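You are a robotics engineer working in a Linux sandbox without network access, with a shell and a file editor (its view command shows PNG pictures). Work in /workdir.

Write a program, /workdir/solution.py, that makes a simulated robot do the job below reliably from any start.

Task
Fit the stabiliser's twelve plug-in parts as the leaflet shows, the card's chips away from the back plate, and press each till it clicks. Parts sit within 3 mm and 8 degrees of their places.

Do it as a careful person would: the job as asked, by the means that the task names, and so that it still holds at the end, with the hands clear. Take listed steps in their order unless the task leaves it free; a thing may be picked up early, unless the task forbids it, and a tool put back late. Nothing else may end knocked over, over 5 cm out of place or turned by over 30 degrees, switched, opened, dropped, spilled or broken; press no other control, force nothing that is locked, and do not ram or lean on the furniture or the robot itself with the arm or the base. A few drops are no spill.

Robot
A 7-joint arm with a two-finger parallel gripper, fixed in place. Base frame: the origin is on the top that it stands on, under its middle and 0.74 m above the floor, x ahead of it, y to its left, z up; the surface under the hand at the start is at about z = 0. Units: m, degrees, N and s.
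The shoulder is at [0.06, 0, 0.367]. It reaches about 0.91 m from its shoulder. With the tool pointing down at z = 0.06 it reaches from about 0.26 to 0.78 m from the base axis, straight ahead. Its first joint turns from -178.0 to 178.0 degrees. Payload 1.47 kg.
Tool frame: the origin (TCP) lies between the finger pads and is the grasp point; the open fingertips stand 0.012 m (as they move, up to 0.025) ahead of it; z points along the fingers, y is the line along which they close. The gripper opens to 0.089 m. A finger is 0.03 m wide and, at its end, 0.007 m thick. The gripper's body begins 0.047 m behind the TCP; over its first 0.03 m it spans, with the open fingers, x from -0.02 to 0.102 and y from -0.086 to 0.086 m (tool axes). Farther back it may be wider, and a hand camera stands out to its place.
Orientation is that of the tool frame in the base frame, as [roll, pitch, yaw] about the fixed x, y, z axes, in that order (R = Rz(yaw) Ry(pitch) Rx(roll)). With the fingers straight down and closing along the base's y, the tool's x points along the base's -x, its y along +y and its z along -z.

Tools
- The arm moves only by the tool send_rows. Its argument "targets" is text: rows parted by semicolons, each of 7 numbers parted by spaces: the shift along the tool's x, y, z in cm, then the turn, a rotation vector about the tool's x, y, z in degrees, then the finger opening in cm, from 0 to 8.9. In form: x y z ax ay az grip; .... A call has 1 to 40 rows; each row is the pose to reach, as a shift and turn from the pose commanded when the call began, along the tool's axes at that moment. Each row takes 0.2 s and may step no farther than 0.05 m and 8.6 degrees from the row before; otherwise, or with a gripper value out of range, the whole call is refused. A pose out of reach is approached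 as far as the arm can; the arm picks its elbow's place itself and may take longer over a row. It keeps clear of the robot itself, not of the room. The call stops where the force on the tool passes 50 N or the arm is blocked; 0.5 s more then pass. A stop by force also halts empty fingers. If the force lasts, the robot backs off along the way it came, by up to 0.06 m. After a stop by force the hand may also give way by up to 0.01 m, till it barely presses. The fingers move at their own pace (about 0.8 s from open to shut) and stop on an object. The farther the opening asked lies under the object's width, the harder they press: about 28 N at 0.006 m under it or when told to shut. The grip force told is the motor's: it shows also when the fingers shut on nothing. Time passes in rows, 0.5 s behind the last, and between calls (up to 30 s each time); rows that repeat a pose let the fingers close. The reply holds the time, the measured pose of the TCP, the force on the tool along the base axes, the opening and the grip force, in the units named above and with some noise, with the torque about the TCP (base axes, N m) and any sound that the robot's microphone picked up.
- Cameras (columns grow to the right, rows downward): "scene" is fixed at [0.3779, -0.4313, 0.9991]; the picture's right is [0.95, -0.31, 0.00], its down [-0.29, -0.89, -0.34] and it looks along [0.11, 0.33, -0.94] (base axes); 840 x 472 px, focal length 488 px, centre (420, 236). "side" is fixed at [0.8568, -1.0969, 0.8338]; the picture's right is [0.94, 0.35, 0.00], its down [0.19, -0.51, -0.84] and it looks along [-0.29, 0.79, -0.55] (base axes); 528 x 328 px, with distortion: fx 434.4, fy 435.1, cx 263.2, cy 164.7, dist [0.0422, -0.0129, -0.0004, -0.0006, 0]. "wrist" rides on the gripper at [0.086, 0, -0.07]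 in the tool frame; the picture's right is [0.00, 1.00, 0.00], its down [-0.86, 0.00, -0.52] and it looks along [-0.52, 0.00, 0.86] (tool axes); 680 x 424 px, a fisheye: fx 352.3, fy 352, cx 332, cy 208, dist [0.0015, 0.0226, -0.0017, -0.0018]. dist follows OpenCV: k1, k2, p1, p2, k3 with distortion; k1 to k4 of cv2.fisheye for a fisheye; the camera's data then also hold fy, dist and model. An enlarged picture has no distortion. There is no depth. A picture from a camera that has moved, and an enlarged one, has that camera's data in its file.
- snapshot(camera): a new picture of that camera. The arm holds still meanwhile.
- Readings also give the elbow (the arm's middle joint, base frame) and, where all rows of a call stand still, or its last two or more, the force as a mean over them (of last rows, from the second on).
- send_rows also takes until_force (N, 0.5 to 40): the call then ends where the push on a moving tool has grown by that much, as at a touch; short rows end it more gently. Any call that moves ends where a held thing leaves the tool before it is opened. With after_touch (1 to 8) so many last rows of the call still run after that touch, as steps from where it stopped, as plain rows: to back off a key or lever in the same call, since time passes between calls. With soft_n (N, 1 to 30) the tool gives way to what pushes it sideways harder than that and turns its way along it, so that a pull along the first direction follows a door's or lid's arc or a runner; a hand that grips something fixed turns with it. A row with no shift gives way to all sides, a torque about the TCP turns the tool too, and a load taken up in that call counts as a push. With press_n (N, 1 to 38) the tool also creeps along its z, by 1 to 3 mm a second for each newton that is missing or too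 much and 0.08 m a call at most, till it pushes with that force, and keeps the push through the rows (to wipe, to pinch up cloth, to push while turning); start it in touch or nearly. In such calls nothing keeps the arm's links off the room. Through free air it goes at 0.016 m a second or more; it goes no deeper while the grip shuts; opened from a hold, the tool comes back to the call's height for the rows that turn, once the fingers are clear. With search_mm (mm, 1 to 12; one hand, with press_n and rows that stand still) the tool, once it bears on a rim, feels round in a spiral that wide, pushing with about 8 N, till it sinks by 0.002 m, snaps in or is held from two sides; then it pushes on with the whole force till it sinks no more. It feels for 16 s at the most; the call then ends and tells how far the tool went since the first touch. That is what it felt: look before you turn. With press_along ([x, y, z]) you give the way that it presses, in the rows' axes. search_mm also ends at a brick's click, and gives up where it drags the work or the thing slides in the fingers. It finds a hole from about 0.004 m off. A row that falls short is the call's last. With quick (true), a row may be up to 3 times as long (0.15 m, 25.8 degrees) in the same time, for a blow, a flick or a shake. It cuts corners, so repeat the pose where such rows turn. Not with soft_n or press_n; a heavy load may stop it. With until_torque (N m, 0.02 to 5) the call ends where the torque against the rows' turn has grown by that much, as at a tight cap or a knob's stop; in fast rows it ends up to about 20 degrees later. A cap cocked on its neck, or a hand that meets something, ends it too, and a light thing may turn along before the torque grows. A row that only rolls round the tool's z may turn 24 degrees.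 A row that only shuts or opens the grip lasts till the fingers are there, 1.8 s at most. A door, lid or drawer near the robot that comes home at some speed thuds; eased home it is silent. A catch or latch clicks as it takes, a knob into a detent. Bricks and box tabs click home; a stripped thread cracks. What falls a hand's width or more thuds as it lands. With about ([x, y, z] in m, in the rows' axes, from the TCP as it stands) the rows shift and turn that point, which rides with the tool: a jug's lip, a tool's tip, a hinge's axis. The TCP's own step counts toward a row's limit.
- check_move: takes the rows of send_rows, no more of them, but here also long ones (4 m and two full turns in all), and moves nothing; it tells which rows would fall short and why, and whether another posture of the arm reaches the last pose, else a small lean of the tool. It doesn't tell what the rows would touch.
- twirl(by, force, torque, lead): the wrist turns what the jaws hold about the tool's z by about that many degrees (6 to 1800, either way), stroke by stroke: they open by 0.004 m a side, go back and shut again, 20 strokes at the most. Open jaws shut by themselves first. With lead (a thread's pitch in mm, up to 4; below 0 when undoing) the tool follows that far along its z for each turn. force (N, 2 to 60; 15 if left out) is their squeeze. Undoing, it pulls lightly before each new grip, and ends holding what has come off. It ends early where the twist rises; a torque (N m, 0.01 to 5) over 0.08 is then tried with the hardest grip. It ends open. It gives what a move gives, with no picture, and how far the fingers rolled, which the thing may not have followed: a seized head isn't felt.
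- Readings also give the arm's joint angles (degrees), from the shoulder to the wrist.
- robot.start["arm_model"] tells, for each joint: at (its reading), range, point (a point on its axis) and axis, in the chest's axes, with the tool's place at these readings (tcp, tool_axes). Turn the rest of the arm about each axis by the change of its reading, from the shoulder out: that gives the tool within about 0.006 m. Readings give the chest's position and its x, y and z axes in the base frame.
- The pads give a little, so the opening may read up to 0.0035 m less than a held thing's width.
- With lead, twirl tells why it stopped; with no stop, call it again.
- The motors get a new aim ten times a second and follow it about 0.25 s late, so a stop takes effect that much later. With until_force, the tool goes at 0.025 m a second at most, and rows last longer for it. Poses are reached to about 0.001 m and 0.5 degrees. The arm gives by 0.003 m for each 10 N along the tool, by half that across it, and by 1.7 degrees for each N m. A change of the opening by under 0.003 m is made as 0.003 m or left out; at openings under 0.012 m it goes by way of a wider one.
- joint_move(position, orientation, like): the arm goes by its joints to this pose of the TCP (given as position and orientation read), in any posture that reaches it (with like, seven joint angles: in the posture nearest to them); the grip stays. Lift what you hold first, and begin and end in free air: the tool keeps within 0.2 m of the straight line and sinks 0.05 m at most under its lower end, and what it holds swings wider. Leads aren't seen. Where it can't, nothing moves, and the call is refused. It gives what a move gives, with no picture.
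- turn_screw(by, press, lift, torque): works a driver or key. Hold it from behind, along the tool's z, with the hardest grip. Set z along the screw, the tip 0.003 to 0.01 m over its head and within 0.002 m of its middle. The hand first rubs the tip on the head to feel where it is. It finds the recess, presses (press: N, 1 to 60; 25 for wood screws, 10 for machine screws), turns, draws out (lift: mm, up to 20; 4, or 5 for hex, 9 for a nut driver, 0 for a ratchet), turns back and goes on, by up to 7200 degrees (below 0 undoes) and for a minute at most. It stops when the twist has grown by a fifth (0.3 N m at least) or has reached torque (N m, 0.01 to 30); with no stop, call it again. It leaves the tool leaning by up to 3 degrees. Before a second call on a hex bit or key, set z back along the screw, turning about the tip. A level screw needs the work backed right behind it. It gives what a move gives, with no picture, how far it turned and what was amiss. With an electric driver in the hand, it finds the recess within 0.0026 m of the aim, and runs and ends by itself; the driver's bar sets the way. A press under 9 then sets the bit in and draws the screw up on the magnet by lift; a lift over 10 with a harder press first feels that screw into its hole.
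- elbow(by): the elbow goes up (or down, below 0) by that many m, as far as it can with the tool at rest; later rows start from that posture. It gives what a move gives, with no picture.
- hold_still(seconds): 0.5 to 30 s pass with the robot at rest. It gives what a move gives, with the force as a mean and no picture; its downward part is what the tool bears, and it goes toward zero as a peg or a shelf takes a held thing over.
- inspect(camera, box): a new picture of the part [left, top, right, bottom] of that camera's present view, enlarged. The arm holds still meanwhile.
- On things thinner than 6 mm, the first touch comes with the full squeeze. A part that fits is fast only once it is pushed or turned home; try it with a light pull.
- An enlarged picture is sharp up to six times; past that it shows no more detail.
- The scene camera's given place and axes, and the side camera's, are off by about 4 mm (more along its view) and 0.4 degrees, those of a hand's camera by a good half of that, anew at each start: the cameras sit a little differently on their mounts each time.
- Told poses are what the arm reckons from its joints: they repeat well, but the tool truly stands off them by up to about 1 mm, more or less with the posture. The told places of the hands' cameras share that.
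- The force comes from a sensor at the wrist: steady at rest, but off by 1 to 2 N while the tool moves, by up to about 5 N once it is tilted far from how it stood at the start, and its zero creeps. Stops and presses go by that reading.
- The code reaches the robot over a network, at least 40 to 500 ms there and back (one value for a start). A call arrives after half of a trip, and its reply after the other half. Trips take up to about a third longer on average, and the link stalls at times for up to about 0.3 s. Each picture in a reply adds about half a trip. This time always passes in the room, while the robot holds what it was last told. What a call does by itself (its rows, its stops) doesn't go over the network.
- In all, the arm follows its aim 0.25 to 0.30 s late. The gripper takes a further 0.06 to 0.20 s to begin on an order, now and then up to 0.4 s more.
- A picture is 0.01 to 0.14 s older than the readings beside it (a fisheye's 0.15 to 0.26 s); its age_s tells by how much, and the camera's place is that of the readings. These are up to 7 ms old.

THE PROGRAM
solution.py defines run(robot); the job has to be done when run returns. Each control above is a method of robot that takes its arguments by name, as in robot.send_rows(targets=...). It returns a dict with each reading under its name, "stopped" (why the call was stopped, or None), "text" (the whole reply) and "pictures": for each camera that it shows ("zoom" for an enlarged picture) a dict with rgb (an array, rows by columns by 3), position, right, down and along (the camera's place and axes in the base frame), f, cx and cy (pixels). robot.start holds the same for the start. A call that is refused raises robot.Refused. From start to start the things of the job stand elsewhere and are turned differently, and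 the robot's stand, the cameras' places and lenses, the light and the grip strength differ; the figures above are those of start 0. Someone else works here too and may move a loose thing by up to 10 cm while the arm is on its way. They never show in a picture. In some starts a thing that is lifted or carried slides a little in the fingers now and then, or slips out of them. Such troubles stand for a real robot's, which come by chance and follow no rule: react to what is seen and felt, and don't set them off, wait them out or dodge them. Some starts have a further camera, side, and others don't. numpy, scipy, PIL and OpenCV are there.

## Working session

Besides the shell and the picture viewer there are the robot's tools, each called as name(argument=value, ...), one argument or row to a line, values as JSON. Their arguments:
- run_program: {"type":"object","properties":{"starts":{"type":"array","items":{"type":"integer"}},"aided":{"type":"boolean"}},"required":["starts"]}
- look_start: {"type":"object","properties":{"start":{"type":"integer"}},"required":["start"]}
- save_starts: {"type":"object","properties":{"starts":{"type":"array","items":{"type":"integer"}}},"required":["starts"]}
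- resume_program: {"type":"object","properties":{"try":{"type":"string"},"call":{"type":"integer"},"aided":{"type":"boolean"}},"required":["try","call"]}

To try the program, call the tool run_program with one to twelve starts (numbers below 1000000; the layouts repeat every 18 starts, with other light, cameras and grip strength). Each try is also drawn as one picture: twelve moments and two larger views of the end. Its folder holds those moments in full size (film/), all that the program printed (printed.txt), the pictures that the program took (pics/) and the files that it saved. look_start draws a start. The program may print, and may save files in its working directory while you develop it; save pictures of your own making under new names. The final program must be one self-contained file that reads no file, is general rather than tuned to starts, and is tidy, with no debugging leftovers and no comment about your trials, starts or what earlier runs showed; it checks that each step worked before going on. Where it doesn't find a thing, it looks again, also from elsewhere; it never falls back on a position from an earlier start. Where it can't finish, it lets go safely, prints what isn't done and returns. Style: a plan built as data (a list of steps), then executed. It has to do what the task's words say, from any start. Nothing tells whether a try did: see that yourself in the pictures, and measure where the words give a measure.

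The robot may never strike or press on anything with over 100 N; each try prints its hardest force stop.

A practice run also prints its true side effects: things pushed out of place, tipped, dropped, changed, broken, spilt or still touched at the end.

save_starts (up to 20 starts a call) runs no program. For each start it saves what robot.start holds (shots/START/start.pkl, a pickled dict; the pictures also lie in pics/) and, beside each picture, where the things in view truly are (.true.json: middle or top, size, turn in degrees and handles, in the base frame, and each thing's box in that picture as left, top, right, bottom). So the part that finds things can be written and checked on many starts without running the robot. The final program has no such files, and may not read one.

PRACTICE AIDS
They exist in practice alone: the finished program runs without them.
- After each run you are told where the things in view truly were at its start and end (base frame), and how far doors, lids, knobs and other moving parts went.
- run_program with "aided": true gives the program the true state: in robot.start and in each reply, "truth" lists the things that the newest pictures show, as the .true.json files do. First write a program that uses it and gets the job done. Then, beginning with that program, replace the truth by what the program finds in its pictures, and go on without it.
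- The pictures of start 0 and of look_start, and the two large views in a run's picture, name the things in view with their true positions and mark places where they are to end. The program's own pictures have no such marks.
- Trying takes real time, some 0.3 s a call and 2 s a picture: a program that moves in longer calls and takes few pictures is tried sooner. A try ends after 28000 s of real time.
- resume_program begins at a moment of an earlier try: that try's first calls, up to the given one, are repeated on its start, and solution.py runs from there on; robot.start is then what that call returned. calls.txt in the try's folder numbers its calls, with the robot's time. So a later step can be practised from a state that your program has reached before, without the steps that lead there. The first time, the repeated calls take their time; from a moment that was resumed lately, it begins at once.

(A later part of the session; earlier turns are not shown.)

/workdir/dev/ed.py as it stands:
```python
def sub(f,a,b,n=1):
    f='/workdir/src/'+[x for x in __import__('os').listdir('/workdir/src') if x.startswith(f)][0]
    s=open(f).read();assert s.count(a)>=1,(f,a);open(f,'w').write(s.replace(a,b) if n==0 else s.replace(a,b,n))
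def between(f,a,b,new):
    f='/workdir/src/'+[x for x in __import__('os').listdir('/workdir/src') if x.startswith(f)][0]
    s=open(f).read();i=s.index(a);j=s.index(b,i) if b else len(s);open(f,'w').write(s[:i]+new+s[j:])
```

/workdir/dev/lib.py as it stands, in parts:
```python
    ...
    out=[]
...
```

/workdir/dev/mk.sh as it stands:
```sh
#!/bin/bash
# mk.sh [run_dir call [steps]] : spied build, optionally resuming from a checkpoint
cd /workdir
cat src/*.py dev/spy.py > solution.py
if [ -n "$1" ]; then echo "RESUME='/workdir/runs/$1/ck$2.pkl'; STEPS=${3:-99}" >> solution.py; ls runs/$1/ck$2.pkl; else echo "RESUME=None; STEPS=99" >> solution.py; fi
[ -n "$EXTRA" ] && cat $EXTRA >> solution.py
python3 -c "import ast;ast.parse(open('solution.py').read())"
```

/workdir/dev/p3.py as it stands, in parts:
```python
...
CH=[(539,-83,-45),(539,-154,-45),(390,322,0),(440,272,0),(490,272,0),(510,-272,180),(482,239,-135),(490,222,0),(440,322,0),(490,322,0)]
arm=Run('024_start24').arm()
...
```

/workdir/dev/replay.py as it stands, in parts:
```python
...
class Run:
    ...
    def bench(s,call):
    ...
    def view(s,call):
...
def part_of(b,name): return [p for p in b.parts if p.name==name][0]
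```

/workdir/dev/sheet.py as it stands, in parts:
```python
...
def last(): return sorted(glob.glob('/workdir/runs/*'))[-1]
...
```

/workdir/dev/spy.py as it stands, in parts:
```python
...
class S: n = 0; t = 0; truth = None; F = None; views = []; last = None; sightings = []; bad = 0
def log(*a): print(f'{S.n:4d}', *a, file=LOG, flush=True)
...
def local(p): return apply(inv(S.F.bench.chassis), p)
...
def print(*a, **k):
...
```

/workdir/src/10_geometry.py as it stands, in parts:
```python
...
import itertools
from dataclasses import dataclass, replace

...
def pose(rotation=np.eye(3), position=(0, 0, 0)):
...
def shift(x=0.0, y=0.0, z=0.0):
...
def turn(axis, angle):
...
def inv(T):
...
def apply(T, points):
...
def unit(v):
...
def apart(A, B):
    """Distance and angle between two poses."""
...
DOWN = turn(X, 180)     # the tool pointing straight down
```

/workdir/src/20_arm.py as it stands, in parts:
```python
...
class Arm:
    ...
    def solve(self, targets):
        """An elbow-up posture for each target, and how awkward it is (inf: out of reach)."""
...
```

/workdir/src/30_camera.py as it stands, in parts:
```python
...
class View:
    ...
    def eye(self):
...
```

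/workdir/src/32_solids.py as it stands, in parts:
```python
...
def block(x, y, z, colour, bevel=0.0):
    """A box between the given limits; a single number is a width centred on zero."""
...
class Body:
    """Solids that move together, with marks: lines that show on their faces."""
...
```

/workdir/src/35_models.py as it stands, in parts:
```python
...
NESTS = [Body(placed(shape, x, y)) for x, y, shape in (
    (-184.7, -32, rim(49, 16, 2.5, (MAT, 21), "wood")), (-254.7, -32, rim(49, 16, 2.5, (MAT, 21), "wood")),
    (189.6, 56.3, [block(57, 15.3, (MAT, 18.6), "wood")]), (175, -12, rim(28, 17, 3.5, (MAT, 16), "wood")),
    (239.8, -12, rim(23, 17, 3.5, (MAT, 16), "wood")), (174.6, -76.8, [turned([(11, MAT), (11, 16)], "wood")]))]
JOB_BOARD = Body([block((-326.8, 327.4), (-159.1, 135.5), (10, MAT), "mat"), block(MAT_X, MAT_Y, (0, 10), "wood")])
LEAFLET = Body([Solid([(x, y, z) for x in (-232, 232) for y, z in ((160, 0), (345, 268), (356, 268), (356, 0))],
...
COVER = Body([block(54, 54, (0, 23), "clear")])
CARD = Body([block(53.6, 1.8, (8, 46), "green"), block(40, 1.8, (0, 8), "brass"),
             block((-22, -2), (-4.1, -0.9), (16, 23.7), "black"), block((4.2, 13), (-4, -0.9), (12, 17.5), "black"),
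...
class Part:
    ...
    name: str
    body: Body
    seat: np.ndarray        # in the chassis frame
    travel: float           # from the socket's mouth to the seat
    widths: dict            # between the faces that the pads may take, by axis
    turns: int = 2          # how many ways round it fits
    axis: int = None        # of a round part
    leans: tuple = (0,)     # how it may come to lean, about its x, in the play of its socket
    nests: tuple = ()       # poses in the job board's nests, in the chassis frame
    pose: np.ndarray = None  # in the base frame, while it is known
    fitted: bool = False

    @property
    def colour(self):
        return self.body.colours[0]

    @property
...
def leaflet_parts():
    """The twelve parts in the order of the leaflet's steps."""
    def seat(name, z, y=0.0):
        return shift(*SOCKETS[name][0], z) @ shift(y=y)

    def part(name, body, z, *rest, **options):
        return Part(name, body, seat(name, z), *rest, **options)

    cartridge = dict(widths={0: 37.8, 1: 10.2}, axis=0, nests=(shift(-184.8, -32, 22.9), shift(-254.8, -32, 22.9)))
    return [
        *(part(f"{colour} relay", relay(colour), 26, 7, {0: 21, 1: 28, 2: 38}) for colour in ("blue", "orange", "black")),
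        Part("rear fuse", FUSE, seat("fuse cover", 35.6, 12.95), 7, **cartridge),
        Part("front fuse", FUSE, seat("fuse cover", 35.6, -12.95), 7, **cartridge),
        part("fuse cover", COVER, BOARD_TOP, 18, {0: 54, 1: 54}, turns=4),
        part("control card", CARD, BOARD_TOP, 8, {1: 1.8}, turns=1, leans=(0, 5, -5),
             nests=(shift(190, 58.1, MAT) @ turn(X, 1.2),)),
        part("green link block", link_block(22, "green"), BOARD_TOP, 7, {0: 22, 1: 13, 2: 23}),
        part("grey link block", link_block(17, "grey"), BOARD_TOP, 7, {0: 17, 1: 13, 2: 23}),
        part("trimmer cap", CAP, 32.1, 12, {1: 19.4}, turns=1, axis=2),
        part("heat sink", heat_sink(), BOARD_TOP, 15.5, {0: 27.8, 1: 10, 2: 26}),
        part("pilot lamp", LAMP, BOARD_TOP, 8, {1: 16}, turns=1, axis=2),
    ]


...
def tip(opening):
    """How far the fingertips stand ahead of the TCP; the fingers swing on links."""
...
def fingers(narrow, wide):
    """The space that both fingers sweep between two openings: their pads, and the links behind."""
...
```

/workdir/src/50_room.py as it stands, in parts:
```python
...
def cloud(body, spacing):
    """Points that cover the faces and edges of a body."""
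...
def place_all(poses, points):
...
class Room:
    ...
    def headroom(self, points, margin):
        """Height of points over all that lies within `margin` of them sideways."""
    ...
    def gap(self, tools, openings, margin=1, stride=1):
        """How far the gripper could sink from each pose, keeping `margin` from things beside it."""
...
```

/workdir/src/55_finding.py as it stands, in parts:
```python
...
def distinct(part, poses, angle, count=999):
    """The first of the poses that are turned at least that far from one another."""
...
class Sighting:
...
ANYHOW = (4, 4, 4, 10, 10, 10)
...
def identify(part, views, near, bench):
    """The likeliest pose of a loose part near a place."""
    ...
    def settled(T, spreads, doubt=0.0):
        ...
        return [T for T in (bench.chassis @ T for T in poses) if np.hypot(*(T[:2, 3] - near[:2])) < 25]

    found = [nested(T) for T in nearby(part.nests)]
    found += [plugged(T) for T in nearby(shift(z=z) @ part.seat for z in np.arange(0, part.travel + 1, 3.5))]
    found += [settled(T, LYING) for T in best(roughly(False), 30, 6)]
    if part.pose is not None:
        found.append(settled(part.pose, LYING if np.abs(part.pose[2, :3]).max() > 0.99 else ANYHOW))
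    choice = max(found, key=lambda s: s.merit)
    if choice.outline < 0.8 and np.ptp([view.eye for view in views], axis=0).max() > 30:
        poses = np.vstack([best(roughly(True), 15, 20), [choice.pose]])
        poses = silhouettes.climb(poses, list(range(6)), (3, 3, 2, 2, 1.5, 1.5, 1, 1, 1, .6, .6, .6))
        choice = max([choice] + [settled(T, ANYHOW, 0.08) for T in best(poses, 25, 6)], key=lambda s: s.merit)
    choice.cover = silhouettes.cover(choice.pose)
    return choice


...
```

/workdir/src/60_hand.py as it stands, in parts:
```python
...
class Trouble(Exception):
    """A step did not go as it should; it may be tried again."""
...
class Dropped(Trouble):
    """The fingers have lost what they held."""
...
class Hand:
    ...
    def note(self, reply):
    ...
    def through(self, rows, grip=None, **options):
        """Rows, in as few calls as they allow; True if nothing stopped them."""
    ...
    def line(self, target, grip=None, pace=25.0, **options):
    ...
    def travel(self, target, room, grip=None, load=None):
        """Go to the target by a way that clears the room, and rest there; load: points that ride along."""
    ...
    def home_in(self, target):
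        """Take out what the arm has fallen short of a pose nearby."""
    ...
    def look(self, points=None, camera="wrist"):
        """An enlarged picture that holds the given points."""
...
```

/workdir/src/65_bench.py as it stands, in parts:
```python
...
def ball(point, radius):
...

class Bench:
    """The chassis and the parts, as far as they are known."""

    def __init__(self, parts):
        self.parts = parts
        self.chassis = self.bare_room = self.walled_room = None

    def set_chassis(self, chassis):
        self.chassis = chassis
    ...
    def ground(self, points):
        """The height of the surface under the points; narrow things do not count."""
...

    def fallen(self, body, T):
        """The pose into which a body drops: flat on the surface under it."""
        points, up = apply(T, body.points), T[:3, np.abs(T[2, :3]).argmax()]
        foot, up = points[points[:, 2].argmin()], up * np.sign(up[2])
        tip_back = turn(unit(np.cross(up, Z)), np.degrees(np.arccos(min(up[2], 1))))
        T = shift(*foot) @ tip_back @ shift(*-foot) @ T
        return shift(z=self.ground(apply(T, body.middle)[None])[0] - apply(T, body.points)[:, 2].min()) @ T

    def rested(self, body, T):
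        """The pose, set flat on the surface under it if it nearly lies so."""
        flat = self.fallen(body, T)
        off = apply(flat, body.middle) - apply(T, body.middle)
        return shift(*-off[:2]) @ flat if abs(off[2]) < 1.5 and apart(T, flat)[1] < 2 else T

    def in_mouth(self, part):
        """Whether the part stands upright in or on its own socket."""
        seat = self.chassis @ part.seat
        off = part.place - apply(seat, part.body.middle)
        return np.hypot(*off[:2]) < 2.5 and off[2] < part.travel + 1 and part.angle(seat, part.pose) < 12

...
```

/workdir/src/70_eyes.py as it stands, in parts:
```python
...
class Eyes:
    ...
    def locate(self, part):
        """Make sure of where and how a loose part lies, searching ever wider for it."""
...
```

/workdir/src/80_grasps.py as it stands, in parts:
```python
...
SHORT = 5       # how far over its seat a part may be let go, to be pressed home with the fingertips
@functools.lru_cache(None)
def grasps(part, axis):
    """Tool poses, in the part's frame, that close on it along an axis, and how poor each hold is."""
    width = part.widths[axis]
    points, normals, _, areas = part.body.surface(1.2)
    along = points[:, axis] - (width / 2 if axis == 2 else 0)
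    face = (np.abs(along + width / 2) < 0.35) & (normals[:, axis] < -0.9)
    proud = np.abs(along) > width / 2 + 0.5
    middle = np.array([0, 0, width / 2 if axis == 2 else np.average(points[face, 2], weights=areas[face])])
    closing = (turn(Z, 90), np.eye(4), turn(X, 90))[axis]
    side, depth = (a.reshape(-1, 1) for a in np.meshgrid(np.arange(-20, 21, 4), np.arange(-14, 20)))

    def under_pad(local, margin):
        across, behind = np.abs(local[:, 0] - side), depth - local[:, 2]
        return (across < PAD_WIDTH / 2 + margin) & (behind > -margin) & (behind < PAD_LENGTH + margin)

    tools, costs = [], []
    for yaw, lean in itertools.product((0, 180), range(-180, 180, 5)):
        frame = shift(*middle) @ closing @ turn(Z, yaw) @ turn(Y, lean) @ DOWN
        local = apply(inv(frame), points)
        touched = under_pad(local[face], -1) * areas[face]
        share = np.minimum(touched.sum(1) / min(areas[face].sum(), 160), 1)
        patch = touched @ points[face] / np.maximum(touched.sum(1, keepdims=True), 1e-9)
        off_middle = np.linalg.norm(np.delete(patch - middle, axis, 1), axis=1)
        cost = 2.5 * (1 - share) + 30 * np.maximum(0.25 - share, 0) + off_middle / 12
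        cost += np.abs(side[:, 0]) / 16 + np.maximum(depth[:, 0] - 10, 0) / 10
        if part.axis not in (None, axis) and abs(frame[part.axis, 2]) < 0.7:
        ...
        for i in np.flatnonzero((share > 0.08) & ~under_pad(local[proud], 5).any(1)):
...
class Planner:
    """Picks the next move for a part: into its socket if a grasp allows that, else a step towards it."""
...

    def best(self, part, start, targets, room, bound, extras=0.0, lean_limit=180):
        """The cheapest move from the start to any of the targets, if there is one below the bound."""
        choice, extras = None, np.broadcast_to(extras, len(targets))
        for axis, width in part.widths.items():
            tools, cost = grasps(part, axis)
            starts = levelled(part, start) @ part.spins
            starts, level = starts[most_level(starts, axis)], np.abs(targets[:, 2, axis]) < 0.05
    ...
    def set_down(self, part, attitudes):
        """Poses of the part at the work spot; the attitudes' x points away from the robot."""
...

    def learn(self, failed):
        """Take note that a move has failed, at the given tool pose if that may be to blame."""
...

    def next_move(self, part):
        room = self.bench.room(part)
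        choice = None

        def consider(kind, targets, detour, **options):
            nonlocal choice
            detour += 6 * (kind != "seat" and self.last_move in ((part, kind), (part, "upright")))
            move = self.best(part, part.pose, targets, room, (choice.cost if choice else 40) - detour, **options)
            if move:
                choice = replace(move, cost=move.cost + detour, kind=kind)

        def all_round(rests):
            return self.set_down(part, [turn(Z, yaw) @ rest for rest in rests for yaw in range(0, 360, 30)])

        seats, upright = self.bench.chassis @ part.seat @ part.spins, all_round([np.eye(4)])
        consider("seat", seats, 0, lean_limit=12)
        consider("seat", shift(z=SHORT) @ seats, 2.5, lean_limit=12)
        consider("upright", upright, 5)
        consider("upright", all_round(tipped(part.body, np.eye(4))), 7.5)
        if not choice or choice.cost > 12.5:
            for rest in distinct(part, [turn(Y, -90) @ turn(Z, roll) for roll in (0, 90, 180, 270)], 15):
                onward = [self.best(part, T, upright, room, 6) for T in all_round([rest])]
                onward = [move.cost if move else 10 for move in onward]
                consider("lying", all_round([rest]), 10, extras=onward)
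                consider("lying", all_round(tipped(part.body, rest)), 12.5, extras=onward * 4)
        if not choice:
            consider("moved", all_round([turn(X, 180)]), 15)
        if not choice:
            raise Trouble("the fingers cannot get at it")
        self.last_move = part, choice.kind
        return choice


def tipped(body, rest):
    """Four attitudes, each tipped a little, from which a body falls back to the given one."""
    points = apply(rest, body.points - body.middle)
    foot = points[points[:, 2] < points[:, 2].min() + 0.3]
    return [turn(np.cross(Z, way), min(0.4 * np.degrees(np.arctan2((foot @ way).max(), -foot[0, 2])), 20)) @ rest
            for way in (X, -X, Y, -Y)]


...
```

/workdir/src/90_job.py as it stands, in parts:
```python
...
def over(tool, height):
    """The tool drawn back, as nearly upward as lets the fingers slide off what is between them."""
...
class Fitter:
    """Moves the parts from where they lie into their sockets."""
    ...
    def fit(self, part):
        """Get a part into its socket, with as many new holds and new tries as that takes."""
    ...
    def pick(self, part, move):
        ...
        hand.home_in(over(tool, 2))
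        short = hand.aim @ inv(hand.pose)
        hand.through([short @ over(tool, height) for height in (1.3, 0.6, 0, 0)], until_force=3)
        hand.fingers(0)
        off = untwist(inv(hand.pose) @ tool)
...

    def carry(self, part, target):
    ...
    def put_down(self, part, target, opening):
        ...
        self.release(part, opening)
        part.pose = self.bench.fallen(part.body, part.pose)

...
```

View /workdir/dev/out.png

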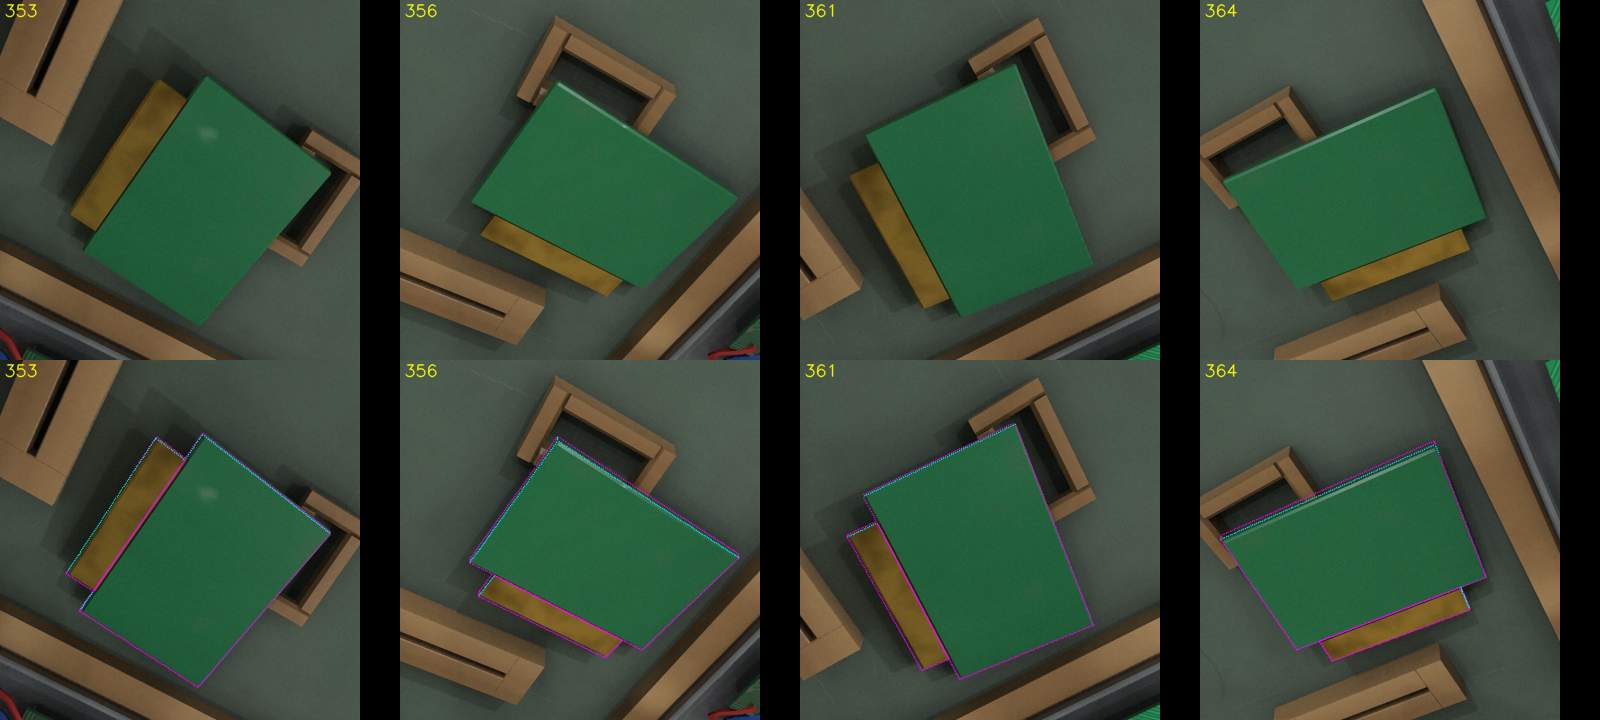

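```bash
cd /workdir/dev; cp -r ../src /tmp/src_029; cat > a1.py <<'E'
from p3 import *
import lib
np.set_printoptions(suppress=True,precision=1,linewidth=200)
R=Run('029_start44');b=R.bench(380);p=part_of(b,'control card');P=Planner(R.arm(),b)
p.widths={0:53.6,2:46}
def show(m,p):
    if not m: return 'none'
    lean=lambda T:round(np.degrees(np.arccos(np.clip(-T[2,2],-1,1)))*np.sign(T[2,0]+1e-3))
    return 'cost %.1f w %.0f lean %d %d tip %s'%(m.cost,m.width,lean(p.pose@m.spin@m.grasp),lean(m.target@m.grasp),apply(m.grasp,[0,0,tip(m.width)]))
seats=shift(z=5)@b.chassis@p.seat@p.spins
t=time.time();print(show(P.best(p,p.pose,seats,b.room(p),40,lean_limit=45),p),time.time()-t)
for ch in CH:
    b=Bench(leaflet_parts());b.set_chassis(shift(*ch[:2])@turn(Z,ch[2]));P=Planner(arm,b);p=b.parts[6];p.widths={0:53.6}
    for q in b.parts[:6]: q.pose=b.chassis@q.seat;q.fitted=True
    room=b.room(p);seats=shift(z=5)@b.chassis@p.seat@p.spins
    for side in (90,-90):
        out=[];t=time.time()
        for x,y,z in ((-184.7,-32,21),(-254.7,-32,21),(189.6,56.3,18.6)):
            best=[]
            for yaw in range(0,360,45):
                T=b.chassis@shift(x,y,z+(4.1 if side==90 else .9))@turn(Z,yaw)@turn(X,side)@shift(0,0,-23);p.pose=T
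                m=P.best(p,T,seats,room,12,lean_limit=45);best.append('%.0f'%m.cost if m else '-')
            out.append(' '.join(best))
        print(ch,'chips down' if side==90 else 'chips up  ',' | '.join(out),'%.0fs'%(time.time()-t),flush=True)
E
timeout 560 python3 -u a1.py
```

```text
none 0.5751454830169678
(539, -83, -45) chips down - 6 - - 5 3 - - | - 3 4 4 4 4 - - | 4 - - - - 9 - - 5s
(539, -83, -45) chips up   5 4 - - - 8 - - | 5 4 - - - 4 4 4 | - - - - 4 - - - 4s
(539, -154, -45) chips down 4 6 - - 5 3 - - | - 4 4 4 4 4 - - | 4 - - - - 9 - 9 5s
(539, -154, -45) chips up   5 4 - - 4 7 - - | 5 4 - - - 4 4 4 | - - - - 4 - - - 4s
(390, 322, 0) chips down - 6 - - 5 3 - - | - - 4 4 5 3 - - | 4 - - - - 9 - - 4s
(390, 322, 0) chips up   5 4 - - - 8 - - | 5 4 - - - - 4 4 | - - - - 4 5 - - 2s
(440, 272, 0) chips down - 6 - - 5 4 - - | - 3 4 4 4 - - - | 4 - - - - 9 - - 4s
(440, 272, 0) chips up   5 4 - - - 8 - - | 5 - - - - 4 4 4 | - - - - 4 - - - 3s
(490, 272, 0) chips down 4 6 - - 5 3 - - | - 3 4 4 4 12 - - | 4 - - - - 9 - - 5s
(490, 272, 0) chips up   5 4 - - 4 7 - - | 5 - - - - 4 4 4 | - - - - 4 - - - 3s
(510, -272, 180) chips down 3 6 - - - - - - | - 3 4 3 - - - - | 4 - 4 4 - 10 - 5 6s
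(510, -272, 180) chips up   - - - - 4 8 - - | - - - - - 3 4 3 | - - - 5 4 - 4 4 4s
(482, 239, -135) chips down 3 6 - - - - - - | - 3 6 3 - - - - | - - - 5 - 10 - 6 6s
(482, 239, -135) chips up   - - - - 4 7 - - | - - - - - 3 - 3 | - - - 5 - - - 4 4s
(490, 222, 0) chips down 4 6 - - 5 3 - - | - 4 4 4 4 - - - | 4 - - - - 9 - 9 4s
(490, 222, 0) chips up   5 4 - - 4 8 - - | 5 - - - - 4 4 4 | - - - - 4 - - - 3s
(440, 322, 0) chips down 4 6 - - 5 3 - - | - 3 4 4 4 3 - - | 4 - - - - 9 - - 4s
(440, 322, 0) chips up   5 4 - - 4 8 - - | 5 4 - - - 4 4 4 | - - - - 4 - - - 3s
(490, 322, 0) chips down 4 6 - - 5 3 - - | - 3 4 4 4 3 - - | 4 - - - - - - - 5s
(490, 322, 0) chips up   5 4 - - 4 7 - - | 5 4 - - - 4 4 4 | - - - - 4 - - - 3s
```

```bash
cd /workdir; cat > /tmp/x.py <<'E'

def make_plan(fitter, parts):
    def test():
        hand, p, b = fitter.hand, parts[6], fitter.bench
        fitter.eyes.locate(p)
        tool = p.pose @ shift(0, 0, 33) @ turn(X, -90) @ turn(Z, 90) @ DOWN @ shift(z=-tip(54) + 3.2)
        log('tool', tool[:3, 2], tool[:3, 1], tool[:3, 3], b.room(p).gap(tool[None], (54, 62), 1))
        if not np.isfinite(hand.arm.solve(tool[None])[1][0]): tool = tool @ turn(Z, 180)
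        hand.travel(over(tool, 45), b.room(), 62)
        hand.line(over(tool, 2), pace=4, until_force=4); hand.home_in(over(tool, 2)); hand.line(tool, pace=.6, until_force=3)
        hand.fingers(0); log('closed', hand.opening, hand.squeeze)
        hand.line(over(hand.aim, 25), pace=6); hand.note(hand.robot.hold_still(seconds=5)); log('held', hand.opening, hand.squeeze, S.last['text'])
        hand.look(ball(p.place + 25 * Z, 50))
        log([t for t in S.truth if 'card' in t['name']])
        hand.line(shift(z=-30) @ hand.aim, pace=1, until_force=2.5); hand.fingers(62); hand.line(over(hand.aim, 60))
        fitter.eyes.locate(p)
        log([t for t in S.truth if 'card' in t['name']])
    return [('test', test)]
E
EXTRA=/tmp/x.py dev/mk.sh 029_start44 358; grep -c REFUSED runs/029_start44/log.txt; grep -n REFUSED runs/029_start44/log.txt | cut -c1-100; sed -n '356,360p' runs/029_start44/calls.txt
```

```text
runs/029_start44/ck358.pkl
0
356 671.6 s inspect
357 676.9 s send_rows
358 678.0 s send_rows
359 680.3 s send_rows
360 681.6 s hold_still
```

resume_program(
  try="029_start44",
  call=358,
  aided=true,
)

```text
start 44: the program ran to its end; ended at 715 s after 17 calls; force stops 0; side effects: none; picture: runs/030_start44/film.png
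truly, at the start (base frame, m): blue relay middle [0.342, 0.13, 0.022], turned 142.0 degrees; orange relay middle [0.211, 0.315, 0.03], turned 0.0 degrees; black relay middle [0.339, 0.292, 0.022], turned 145.0 degrees; cartridge fuse middle [0.305, 0.24, 0.023], turned 0.0 degrees; cartridge fuse middle [0.235, 0.24, 0.023], turned 0.0 degrees; fuse cover middle [0.274, 0.16, 0.023], turned -46.0 degrees; control card middle [0.68, 0.326, 0.034], turned 0.0 degrees; green link block middle [0.703, 0.4, 0.018], turned -12.0 degrees; grey link block middle [0.592, 0.135, 0.018], turned 123.0 degrees; pilot lamp middle [0.658, 0.091, 0.013], turned -96.0 degrees; heat sink middle [0.484, 0.143, 0.016], turned 118.0 degrees; trimmer cap middle [0.74, 0.334, 0.019], turned 68.0 degrees; stabiliser chassis middle [0.49, 0.272, 0.036], turned 0.0 degrees; stabiliser leaflet middle [0.487, 0.527, 0.133], turned 0.0 degrees; stabiliser job board middle [0.49, 0.26, 0.011], turned 0.0 degrees
truly, at the end (base frame, m): blue relay middle [0.405, 0.276, 0.045], turned 0.0 degrees; orange relay middle [0.452, 0.276, 0.045], turned 0.0 degrees; black relay middle [0.499, 0.276, 0.045], turned 0.0 degrees; cartridge fuse middle [0.418, 0.225, 0.036], turned 0.0 degrees; cartridge fuse middle [0.418, 0.199, 0.036], turned 180.0 degrees; fuse cover middle [0.418, 0.212, 0.035], turned 0.0 degrees; control card middle [0.655, 0.285, 0.014], turned -6.0 degrees; green link block middle [0.703, 0.4, 0.018], turned -12.0 degrees; grey link block middle [0.592, 0.135, 0.018], turned 123.0 degrees; pilot lamp middle [0.658, 0.091, 0.013], turned -96.0 degrees; heat sink middle [0.484, 0.143, 0.016], turned 118.0 degrees; trimmer cap middle [0.74, 0.334, 0.019], turned 68.0 degrees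; stabiliser chassis middle [0.49, 0.272, 0.036], turned 0.0 degrees; stabiliser job board middle [0.49, 0.26, 0.011], turned 0.0 degrees; stabiliser leaflet middle [0.487, 0.527, 0.133], turned 0.0 degrees
Could not test: it slipped out of the fingers.
Not done: test
```

```bash
cd /workdir; cat runs/030_start44/log.txt | cut -c1-250; tail -12 runs/030_start44/spy.txt | cut -c1-200
```

```text
 358 CONTROL CARD real 0
 364  study True ['0.97/1.05/0.64', '0.77/0.92/0.63'] at [165.2  13.2  15.1] up [ 0 10  0] truth-est [ 1.2  1.3 -0.9]
 364 tool [ 0.  0. -1.] [ 1.  -0.1  0. ] [653.8 273.8  36.9] [-3.1]
 373 closed 0.0 22.3
 374    *  F=[-0.1, 0.1, -0.3] w=0.0/22.5  stopped in row 3: the held thing left the tool 
 374 SAID Could not test: it slipped out of the fingers.
 374 SAID Not done: test
 375 END real 14
364 inspect {'camera': 'wrist', 'box': [254, 58, 425, 211]}
365 send_rows 18 {} t=695.3 p=[652.  284.2  94.8] F=[-0.1, 0.3, -0.4] w=62.0/0.1   
366 send_rows 15 {} t=699.1 p=[654.  274.2  82.3] F=[0.1, 0.0, -0.8] w=62.0/0.0   
367 joint_move  {} t=700.7 p=[654.3 273.6  81.8] F=[-0.2, 0.0, -0.5] w=62.0/0.0   
368 hold_still  {'seconds': 0.5} t=702.0 p=[654.  274.   81.6] F=[-0.2, 0.0, -0.6] w=62.0/0.0   
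369 send_rows 11 {'until_force': 4} t=705.0 p=[653.6 273.5  38.5] F=[-0.1, -0.2, -0.5] w=62.0/0.0   
370 send_rows 2 {} t=706.2 p=[654.3 274.   39.5] F=[-0.1, 0.0, -0.6] w=62.0/0.0   
371 send_rows 2 {} t=707.4 p=[653.8 273.5  39. ] F=[0.0, 0.0, -0.5] w=62.0/0.0   
372 send_rows 4 {'until_force': 3} t=709.1 p=[654.2 273.3  38.1] F=[-0.1, 0.1, -0.1] w=62.0/0.1  stopped in row 4: the force on the tool changed by as much as was asked 
373 send_rows 2 {} t=711.0 p=[656.  273.3  41.6] F=[-0.3, -1.6, 5.6] w=0.0/22.3   
374 send_rows 5 {} t=712.0 p=[654.5 273.6  48.9] F=[-0.1, 0.1, -0.3] w=0.0/22.5  stopped in row 3: the held thing left the tool 
375 send_rows 9 {} t=714.6 p=[654.3 273.9 249.6] F=[0.0, -0.1, -1.0] w=0.0/22.9   
```

```bash
cd /workdir; cat > /tmp/x.py <<'E'

def make_plan(fitter, parts):
    def test():
        hand, p, b = fitter.hand, parts[6], fitter.bench
        fitter.eyes.locate(p)
        tool = p.pose @ shift(0, 0, 25) @ turn(Z, 90) @ DOWN @ shift(z=-tip(54))
        if not np.isfinite(hand.arm.solve(tool[None])[1][0]): tool = tool @ turn(Z, 180)
        hand.travel(over(tool, 45), b.room(), 66)
        hand.line(over(tool, 2), pace=4, until_force=4); hand.home_in(over(tool, 2)); hand.line(tool, pace=.6, until_force=3)
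        hand.fingers(0); log('closed', hand.opening, hand.squeeze, S.last['text'])
        hand.note(hand.robot.hold_still(seconds=8)); log('held', hand.opening, hand.squeeze, S.last['text'])
        hand.look(ball(p.place, 50))
        log([t for t in S.truth if 'card' in t['name']])
        hand.fingers(66); hand.line(over(hand.aim, 60))
        fitter.eyes.locate(p)
        log([t for t in S.truth if 'card' in t['name']])
        fitter.fit(p)
    return [('test', test)]
E
EXTRA=/tmp/x.py dev/mk.sh 029_start44 322
```

```text
runs/029_start44/ck322.pkl
```

resume_program(
  try="029_start44",
  call=322,
  aided=true,
)

```text
start 44: the program ran to its end; ended at 775 s after 87 calls; force stops 0; side effects: none; picture: runs/031_start44/film.png
truly, at the start (base frame, m): blue relay middle [0.342, 0.13, 0.022], turned 142.0 degrees; orange relay middle [0.211, 0.315, 0.03], turned 0.0 degrees; black relay middle [0.339, 0.292, 0.022], turned 145.0 degrees; cartridge fuse middle [0.305, 0.24, 0.023], turned 0.0 degrees; cartridge fuse middle [0.235, 0.24, 0.023], turned 0.0 degrees; fuse cover middle [0.274, 0.16, 0.023], turned -46.0 degrees; control card middle [0.68, 0.326, 0.034], turned 0.0 degrees; green link block middle [0.703, 0.4, 0.018], turned -12.0 degrees; grey link block middle [0.592, 0.135, 0.018], turned 123.0 degrees; pilot lamp middle [0.658, 0.091, 0.013], turned -96.0 degrees; heat sink middle [0.484, 0.143, 0.016], turned 118.0 degrees; trimmer cap middle [0.74, 0.334, 0.019], turned 68.0 degrees; stabiliser chassis middle [0.49, 0.272, 0.036], turned 0.0 degrees; stabiliser leaflet middle [0.487, 0.527, 0.133], turned 0.0 degrees; stabiliser job board middle [0.49, 0.26, 0.011], turned 0.0 degrees
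truly, at the end (base frame, m): blue relay middle [0.405, 0.276, 0.045], turned 0.0 degrees; orange relay middle [0.452, 0.276, 0.045], turned 0.0 degrees; black relay middle [0.499, 0.276, 0.045], turned 0.0 degrees; cartridge fuse middle [0.418, 0.225, 0.036], turned 0.0 degrees; cartridge fuse middle [0.418, 0.199, 0.036], turned 180.0 degrees; fuse cover middle [0.418, 0.212, 0.035], turned 0.0 degrees; control card middle [0.656, 0.281, 0.014], turned -13.0 degrees; green link block middle [0.703, 0.4, 0.018], turned -12.0 degrees; grey link block middle [0.592, 0.135, 0.018], turned 123.0 degrees; pilot lamp middle [0.658, 0.091, 0.013], turned -96.0 degrees; heat sink middle [0.484, 0.143, 0.016], turned 118.0 degrees; trimmer cap middle [0.74, 0.334, 0.019], turned 68.0 degrees; stabiliser job board middle [0.49, 0.26, 0.011], turned 0.0 degrees; stabiliser chassis middle [0.49, 0.272, 0.036], turned 0.0 degrees; stabiliser leaflet middle [0.487, 0.527, 0.133], turned 0.0 degrees
control card: it slipped out of the fingers
control card: the fingers cannot get at it
control card: the fingers cannot get at it
control card: the fingers cannot get at it
52, in call
    if S.bad > LIMIT or time.time() - S.t > 2000: raise RuntimeError('dev limit')
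                                                  ^^^^^^^^^^^^^^^^^^^^^^^^^^^^^^^
RuntimeError: dev limit
```

```bash
cd /workdir; cat runs/031_start44/log.txt | cut -c1-420
```

```text
 322 CONTROL CARD real 0
 328  study True ['0.94/1.22/0.50', '0.95/1.22/0.42'] at [190.6  53.7  34.3] up [ 0  0 10] truth-est [-0.2  1.8  0. ]
 335 closed 54.0 27.5 time_s: 637.8
position: [0.6806, 0.3265, 0.0575]
orientation: [-179.9, 0.2, 89.7]
wrist_force: [-0.2, 0.2, -0.4]
mean force: [-0.24, 0.28, -0.41]
wrist_torque: [-0.01, -0.01, 0.01]
width: 0.054
grip_force: 27.5
joint angles: [23.0, 70.7, 10.0, 51.0, -11.1, 59.4, -57.5]
elbow: [0.3269, 0.123, 0.415]
joints allow a turn about the tool's z of: [250.0, -130.0]
chest position: [0.0002, -0.0001, 0.3671]
chest axes: [[1.0, 0.0, 0.0], [0.0, 1.0, 0.0], [0.0, 0.0, 1.0]]
 336 held 54.0 27.9 time_s: 646.5
position: [0.6806, 0.3265, 0.0575]
orientation: [-179.9, 0.2, 89.7]
wrist_force: [-0.1, 0.2, -0.3]
mean force: [-0.15, 0.24, -0.36]
wrist_torque: [-0.01, -0.02, 0.01]
width: 0.054
grip_force: 27.9
joint angles: [23.0, 70.7, 10.0, 51.0, -11.1, 59.4, -57.5]
elbow: [0.3269, 0.123, 0.415]
chest position: [0.0002, -0.0001, 0.3671]
chest axes: [[1.0, 0.0, 0.0], [0.0, 1.0, 0.0], [0.0, 0.0, 1.0]]
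 337 [{'name': 'control card', 'centre': [0.681, 0.326, 0.034], 'size': [0.054, 0.008, 0.046], 'yaw': 0.0, 'tilt': 2, 'foot_top_z': [0.011, 0.057]}]
 339 CONTROL CARD real 18
 345  study True ['0.95/1.22/0.68', '0.84/1.11/0.15'] at [191.   54.3  34.3] up [ 0  0 10] truth-est [ 0.4  1.2 -0. ]
 345 [{'name': 'control card', 'centre': [0.681, 0.326, 0.034], 'size': [0.054, 0.008, 0.046], 'yaw': 0.0, 'tilt': 2, 'foot_top_z': [0.011, 0.057]}]
 345 CONTROL CARD real 24
 351  study True ['0.96/1.24/0.66', '0.89/1.16/0.24'] at [190.4  54.2  34.3] up [ 0  0 10] truth-est [ 1.   1.2 -0. ]
 351  move seat cost 1.2 w 1.8 16 16 lean 0 0 tip [ 0.   0.  29.5]
 355  glance 0.78 [-1.2 -1.   0. ]
 362  picked 2.0 24N
 364    *  F=[-0.1, 0.0, -0.6] w=0.0/22.9  stopped in row 4: the held thing left the tool 
 364 SAID control card: it slipped out of the fingers
 366 CONTROL CARD real 39
 375  survey; missing []
 381  study True ['0.96/1.07/0.65', '0.78/0.94/0.64'] at [165.9   8.6  14. ] up [ 1 10  0] truth-est [0.6 1.9 0.2]
 381 SAID control card: the fingers cannot get at it
 383 CONTROL CARD real 62
 392  study True ['0.97/1.07/0.63', '0.74/0.87/0.62', '0.81/0.95/0.61'] at [165.8   8.8  14.2] up [ 1 10  0] truth-est [ 0.7  1.7 -0. ]
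 392 SAID control card: the fingers cannot get at it
 403  survey; missing []
 403 CONTROL CARD real 86
 409  study True ['0.97/1.10/0.65', '0.80/0.96/0.64'] at [166.    8.6  14. ] up [ 0 10  0] truth-est [0.4 1.9 0.2]
 409 SAID control card: the fingers cannot get at it
 410 dev limit
 410 END real 95
```

```bash
cd /workdir/dev; cat > e1.py <<'E'
from ed import *
sub('35','''    nests: tuple = ()  ''','''    edges: dict = field(default_factory=dict)   # widths of a stiff board, for when it has fallen on its face
    nests: tuple = ()  ''')
sub('10','from dataclasses import dataclass, replace','from dataclasses import dataclass, field, replace')
sub('35','turns=1, leans=(0, 5, -5),\n','turns=1, leans=(0, 5, -5), edges={0: 54, 2: 46},\n')
sub('35','block(53.6, 1.8, (8, 46)','block(53.8, 1.8, (8, 46)')
sub('35','''JOB_BOARD = Body(''','''PERCHES = [nest.middle for nest in NESTS[:3]]     # long enough to lay the card on
JOB_BOARD = Body(''')
sub('80','''def grasps(part, axis):''','''def grasps(part, axis, width):''')
sub('80','''    width = part.widths[axis]
''','')
sub('80','touched = under_pad(local[face], -1) * areas[face]','touched = under_pad(local[face], -0.2 if axis in part.edges else -1) * areas[face]')
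sub('80','extras=0.0, lean_limit=180):','extras=0.0, lean_limit=180, by_edges=False):')
sub('80','''        for axis, width in part.widths.items():
            tools, cost = grasps(part, axis)
''','''        for axis, width in (part.widths | part.edges if by_edges else part.widths).items():
            tools, cost = grasps(part, axis, width)
''')
between('80','    def next_move(','\n\ndef tipped','''    def next_move(self, part):
        room = self.bench.room(part)
        seats = self.bench.chassis @ part.seat @ part.spins
        short = shift(z=SHORT) @ seats
        choice = None

        def consider(kind, targets, detour, **options):
            nonlocal choice
            detour += 6 * (kind != "seat" and self.last_move in ((part, kind), (part, "upright")))
            move = self.best(part, part.pose, targets, room, (choice.cost if choice else 40) - detour, **options)
            if move:
                choice = replace(move, cost=move.cost + detour, kind=kind)

        def onward(poses, targets, bound, **options):
            moves = (self.best(part, T, targets, room, bound, **options) for T in poses)
            return [move.cost if move else bound + 4 for move in moves]

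        def all_round(rests):
            return self.set_down(part, [turn(Z, yaw) @ rest for rest in rests for yaw in range(0, 360, 30)])

        def poor():
            return not choice or choice.cost > 12.5

        consider("seat", seats, 0, lean_limit=12)
        consider("seat", short, 2.5, lean_limit=12)
        if part.edges:      # it cannot stand on the table
            aslant = dict(lean_limit=45, by_edges=True)
            consider("seat", short, 7, **aslant)
            if poor():
                perches = self.perches(part, room)
                consider("lying", perches, 8, extras=onward(perches, short, 8, **aslant), by_edges=True)
        else:
            upright = all_round([np.eye(4)])
            consider("upright", upright, 5)
            consider("upright", all_round(tipped(part.body, np.eye(4))), 7.5)
            if poor():
                for rest in distinct(part, [turn(Y, -90) @ turn(Z, roll) for roll in (0, 90, 180, 270)], 15):
                    extras = onward(all_round([rest]), upright, 6)
                    consider("lying", all_round([rest]), 10, extras=extras)
                    consider("lying", all_round(tipped(part.body, rest)), 12.5, extras=extras * 4)
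            if not choice:
                consider("moved", all_round([turn(X, 180)]), 15)
        if not choice:
            raise Trouble("the fingers cannot get at it")
        self.last_move = part, choice.kind
        return choice
''')
sub('80','''    def learn(''','''    def perches(self, part, room):
        """Poses of a flat part, the same side up, across a nest: there its edges stand free."""
        flat = turn(X, np.copysign(90, part.pose[2, 1])) @ shift(*-part.body.middle)
        poses = np.array([self.bench.chassis @ shift(*perch) @ turn(Z, yaw) @ flat
                          for perch in PERCHES for yaw in range(0, 360, 45)])
        poses[:, 2, 3] -= room.headroom(place_all(poses, cloud(part.body, 2)), 0).min(1)
        return poses

    def learn(''')
sub('90','''        short = hand.aim @ inv(hand.pose)
        hand.through([short @ over(tool, height) for height in (1.3, 0.6, 0, 0)], until_force=3)
''','''        short, heights = hand.aim @ inv(hand.pose), (1.3, 0.6, 0, 0)
        if move.width in part.edges.values():   # so thin that the fingertips have to feel for what it lies on
            hand.fingers(move.width + 5)
            heights = np.arange(1.5, -2.5, -0.3)
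        hand.through([short @ over(tool, height) for height in heights], until_force=3)
''')
sub('90','part.pose = self.bench.fallen(part.body, part.pose)','part.pose = fallen_flat(part.body, part.pose)')
between('65','    def fallen(','    def in_mouth','''    def rested(self, body, T):
        """The pose, set flat on the surface under it if it nearly lies so."""
        middle, flat = apply(T, body.middle), fallen_flat(body, T)
        flat = shift(*middle - apply(flat, body.middle)) @ flat
        drop = apply(flat, body.points)[:, 2].min() - self.ground(middle[None])[0]
        return shift(z=-drop) @ flat if abs(drop) < 1.5 and apart(T, flat)[1] < 2 else T

''')
sub('65','''class Bench:''','''def fallen_flat(body, T):
    """The pose, tipped about the body's lowest point until it lies flat."""
    points, up = apply(T, body.points), T[:3, np.abs(T[2, :3]).argmax()]
    foot, up = points[points[:, 2].argmin()], up * np.sign(up[2])
    return shift(*foot) @ turn(unit(np.cross(up, Z)), np.degrees(np.arccos(min(up[2], 1)))) @ shift(*-foot) @ T


class Bench:''')
sub('55','''    if choice.outline < 0.8 and np.ptp([view.eye for view in views], axis=0).max() > 30:
''','''    stereo = np.ptp([view.eye for view in views], axis=0).max() > 30
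    if stereo and part.edges and abs(choice.pose[2, 1]) > 0.9:    # it may rest aslant on its chips
        choice = settled(choice.pose, ANYHOW)
    if stereo and choice.outline < 0.8:
''')
E
python3 e1.py; cat > a1.py <<'E'
from p3 import *
np.set_printoptions(suppress=True,precision=1,linewidth=200)
def show(m,p):
    if not m: return 'none'
    lean=lambda T:round(np.degrees(np.arccos(np.clip(-T[2,2],-1,1)))*np.sign(T[2,0]+1e-3))
    return m.kind+' cost %.1f w %.0f lean %d %d tip %s'%(m.cost,m.width,lean(p.pose@m.spin@m.grasp),lean(m.target@m.grasp),apply(m.grasp,[0,0,tip(m.width)]))
if __name__=='__main__':
  for run,c0,c1 in (('029_start44',350,356),('029_start44',358,364),('031_start44',375,381),('031_start44',383,392),('030_start44',358,364)):
    R=Run(run);b=R.bench(c1);p=part_of(b,'control card');P=Planner(R.arm(),b)
    near=np.array([656,284,14.]);p.pose=None
    V=[R.view(c) for c in R.M if c0<c<=c1 and 'wrist' in R.lines[c]];s=identify(p,V,near,b);p.pose=b.rested(p.body,s.pose)
    print('%.2f %.2f'%(s.outline,s.merit),p.place,p.pose[2,:3]*100,b.bare_room.headroom(apply(p.pose,cloud(p.body,1)),0).min())
    t=time.time();m=P.next_move(p);print(show(m,p),'%.0fs'%(time.time()-t))
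    p.pose=m.target;print('  ',apply(inv(b.chassis),p.place),show(P.next_move(p),p))
E
timeout 560 python3 -u a1.py
```

```text
0.84 0.99 [655.  283.7  13.6] [ 6.5 99.8 -0.5] -0.3856036263391722
lying cost 16.3 w 46 lean -19 -15 tip [-0.3  1.  23. ] 5s
   [189.6  56.3  22.5] seat cost 10.3 w 54 lean 60 -30 tip [-0.   2.  30.5]
0.79 0.93 [654.8 283.4  15.3] [ 5.1 99.7  4.9] 0.8727586629704209
lying cost 13.4 w 46 lean 4 0 tip [-0. -1. 23.] 5s
   [189.6  56.3  22.5] seat cost 10.3 w 54 lean 60 -30 tip [-0.   2.  30.5]
0.72 0.88 [655.3 279.1  14.1] [ 6.3 99.8  1.4] 0.17152032548153073
lying cost 14.0 w 46 lean 4 0 tip [ 0.  0. 23.] 6s
   [189.6  56.3  22.5] seat cost 10.3 w 54 lean 60 -30 tip [-0.   2.  30.5]
0.78 0.90 [655.2 279.4  13.9] [ 7.4 99.7 -2. ] -0.24094234557745509
lying cost 15.4 w 46 lean -19 -15 tip [-0.3  1.  23. ] 7s
   [189.6  56.3  22.5] seat cost 10.3 w 54 lean 60 -30 tip [-0.   2.  30.5]
0.78 0.90 [654.9 283.6  15.2] [ 4.6 99.8  5. ] 0.6975686808695212
lying cost 13.5 w 46 lean 4 0 tip [-0. -1. 23.] 7s
   [189.6  56.3  22.5] seat cost 10.3 w 54 lean 60 -30 tip [-0.   2.  30.5]
```

```bash
cd /workdir; dev/mk.sh 029_start44 358 1
```

```text
runs/029_start44/ck358.pkl
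```

resume_program(
  try="029_start44",
  call=358,
  aided=true,
)

```text
start 44: the program ran to its end; ended at 790 s after 57 calls; force stops 0; side effects: none; picture: runs/032_start44/film.png
truly, at the start (base frame, m): blue relay middle [0.342, 0.13, 0.022], turned 142.0 degrees; orange relay middle [0.211, 0.315, 0.03], turned 0.0 degrees; black relay middle [0.339, 0.292, 0.022], turned 145.0 degrees; cartridge fuse middle [0.305, 0.24, 0.023], turned 0.0 degrees; cartridge fuse middle [0.235, 0.24, 0.023], turned 0.0 degrees; fuse cover middle [0.274, 0.16, 0.023], turned -46.0 degrees; control card middle [0.68, 0.326, 0.034], turned 0.0 degrees; green link block middle [0.703, 0.4, 0.018], turned -12.0 degrees; grey link block middle [0.592, 0.135, 0.018], turned 123.0 degrees; pilot lamp middle [0.658, 0.091, 0.013], turned -96.0 degrees; heat sink middle [0.484, 0.143, 0.016], turned 118.0 degrees; trimmer cap middle [0.74, 0.334, 0.019], turned 68.0 degrees; stabiliser chassis middle [0.49, 0.272, 0.036], turned 0.0 degrees; stabiliser leaflet middle [0.487, 0.527, 0.133], turned 0.0 degrees; stabiliser job board middle [0.49, 0.26, 0.011], turned 0.0 degrees
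truly, at the end (base frame, m): blue relay middle [0.405, 0.276, 0.045], turned 0.0 degrees; orange relay middle [0.452, 0.276, 0.045], turned 0.0 degrees; black relay middle [0.499, 0.276, 0.045], turned 0.0 degrees; cartridge fuse middle [0.418, 0.225, 0.036], turned 0.0 degrees; cartridge fuse middle [0.418, 0.199, 0.036], turned 180.0 degrees; fuse cover middle [0.418, 0.212, 0.035], turned 0.0 degrees; control card middle [0.562, 0.279, 0.046], turned 0.0 degrees; green link block middle [0.703, 0.4, 0.018], turned -12.0 degrees; grey link block middle [0.592, 0.135, 0.018], turned 123.0 degrees; pilot lamp middle [0.658, 0.091, 0.013], turned -96.0 degrees; heat sink middle [0.484, 0.143, 0.016], turned 118.0 degrees; trimmer cap middle [0.74, 0.334, 0.019], turned 68.0 degrees; stabiliser chassis middle [0.49, 0.272, 0.036], turned 0.0 degrees; stabiliser job board middle [0.49, 0.26, 0.011], turned 0.0 degrees; stabiliser leaflet middle [0.487, 0.527, 0.133], turned 0.0 degrees
All twelve parts are fitted.
```

```bash
cd /workdir; cat runs/032_start44/log.txt | cut -c1-220
```

```text
 358 CONTROL CARD real 0
 364  study True ['0.96/1.02/0.64', '0.80/0.93/0.62'] at [165.4  12.9  15.7] up [ 1 10  1] truth-est [ 1.   1.6 -1.5]
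 364  move lying cost 13.3 w 46 6 16 lean 4 0 tip [-0. -1. 23.]
 367  glance 0.70 [ 0.5 -0.1  0. ]
 373  picked 46.0 27N
 376  release; at [117.8  70.    4.4] [-0.1  0.   0. ]
 378 CONTROL CARD real 25
 384  study True ['0.68/0.81/0.41', '0.84/0.98/0.66'] at [189.   56.4  21.4] up [ 1 10  0] truth-est [0.4 2.1 0.9]
 384  move seat cost 10.8 w 54 16 16 lean 60 -30 tip [ 0.   6.  29.3]
 391  glance 0.98 [ 0.7  1.4 -0.2]
 397  picked 54.0 27N
 404  in hand [ 0.3 -0.   0.2] truth-est [ 0.1  2.5 -0.5]
 405  socket [ 0.9  0.   0.1  0.   0.  -0. ]
 410    *  F=[0.7, 0.3, 26.7] w=54.0/27.9 snap  
 411    *  F=[3.3, 2.0, 0.1] w=54.0/27.5   
 411  release; off seat [ 1.5 -0.3 -0.9] [3.3 2.  0.1]
 415  seated True 0.94 [ 1.2 -1.2 -1.1  0.6  0.3 -0.4] truth-est [ 0.7  1.6 -0.1]
 415 SAID All twelve parts are fitted.
 415 END real 59
```

```bash
cd /workdir; cat > dev/drop.py <<'E'

# practice harness: pull the part out again and drop it somewhere
LIMIT = 6
_release = Fitter.release
def release(self, p, opening):
    at = local((self.hand.pose @ self.held)[:3, 3])
    if DROPS and np.linalg.norm(at - p.seat[:3, 3]) < 12:
        x, y, z, tilt = DROPS.pop(0); hand = self.hand
        log(' DROP', (x, y, z, tilt), 'was off seat', at - p.seat[:3, 3], 'clicks', hand.clicks)
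        hand.line(shift(z=30) @ hand.aim, pace=3)
        T = self.bench.chassis @ shift(x, y, z) @ turn(X, tilt) @ turn(Z, np.random.default_rng(int(x)).uniform(-10, 10))
        self.carry(p, T); self.held = None; p.pose = None
        hand.fingers(hand.opening + 25); S.bad = 0
        raise Dropped('drop %d' % len(DROPS))
    _release(self, p, opening)
Fitter.release = release
E
cat > /tmp/x.py <<'E'
DROPS=[(170,20,30,-15),(150,40,45,-8),(120,25,45,5),(100,15,48,-5),(230,30,30,-20),(160,45,40,8)]
E
cat dev/drop.py >> /tmp/x.py; EXTRA=/tmp/x.py dev/mk.sh 029_start43 339 1; grep -c REFUSED runs/029_start43/log.txt
```

```text
runs/029_start43/ck339.pkl
0
```

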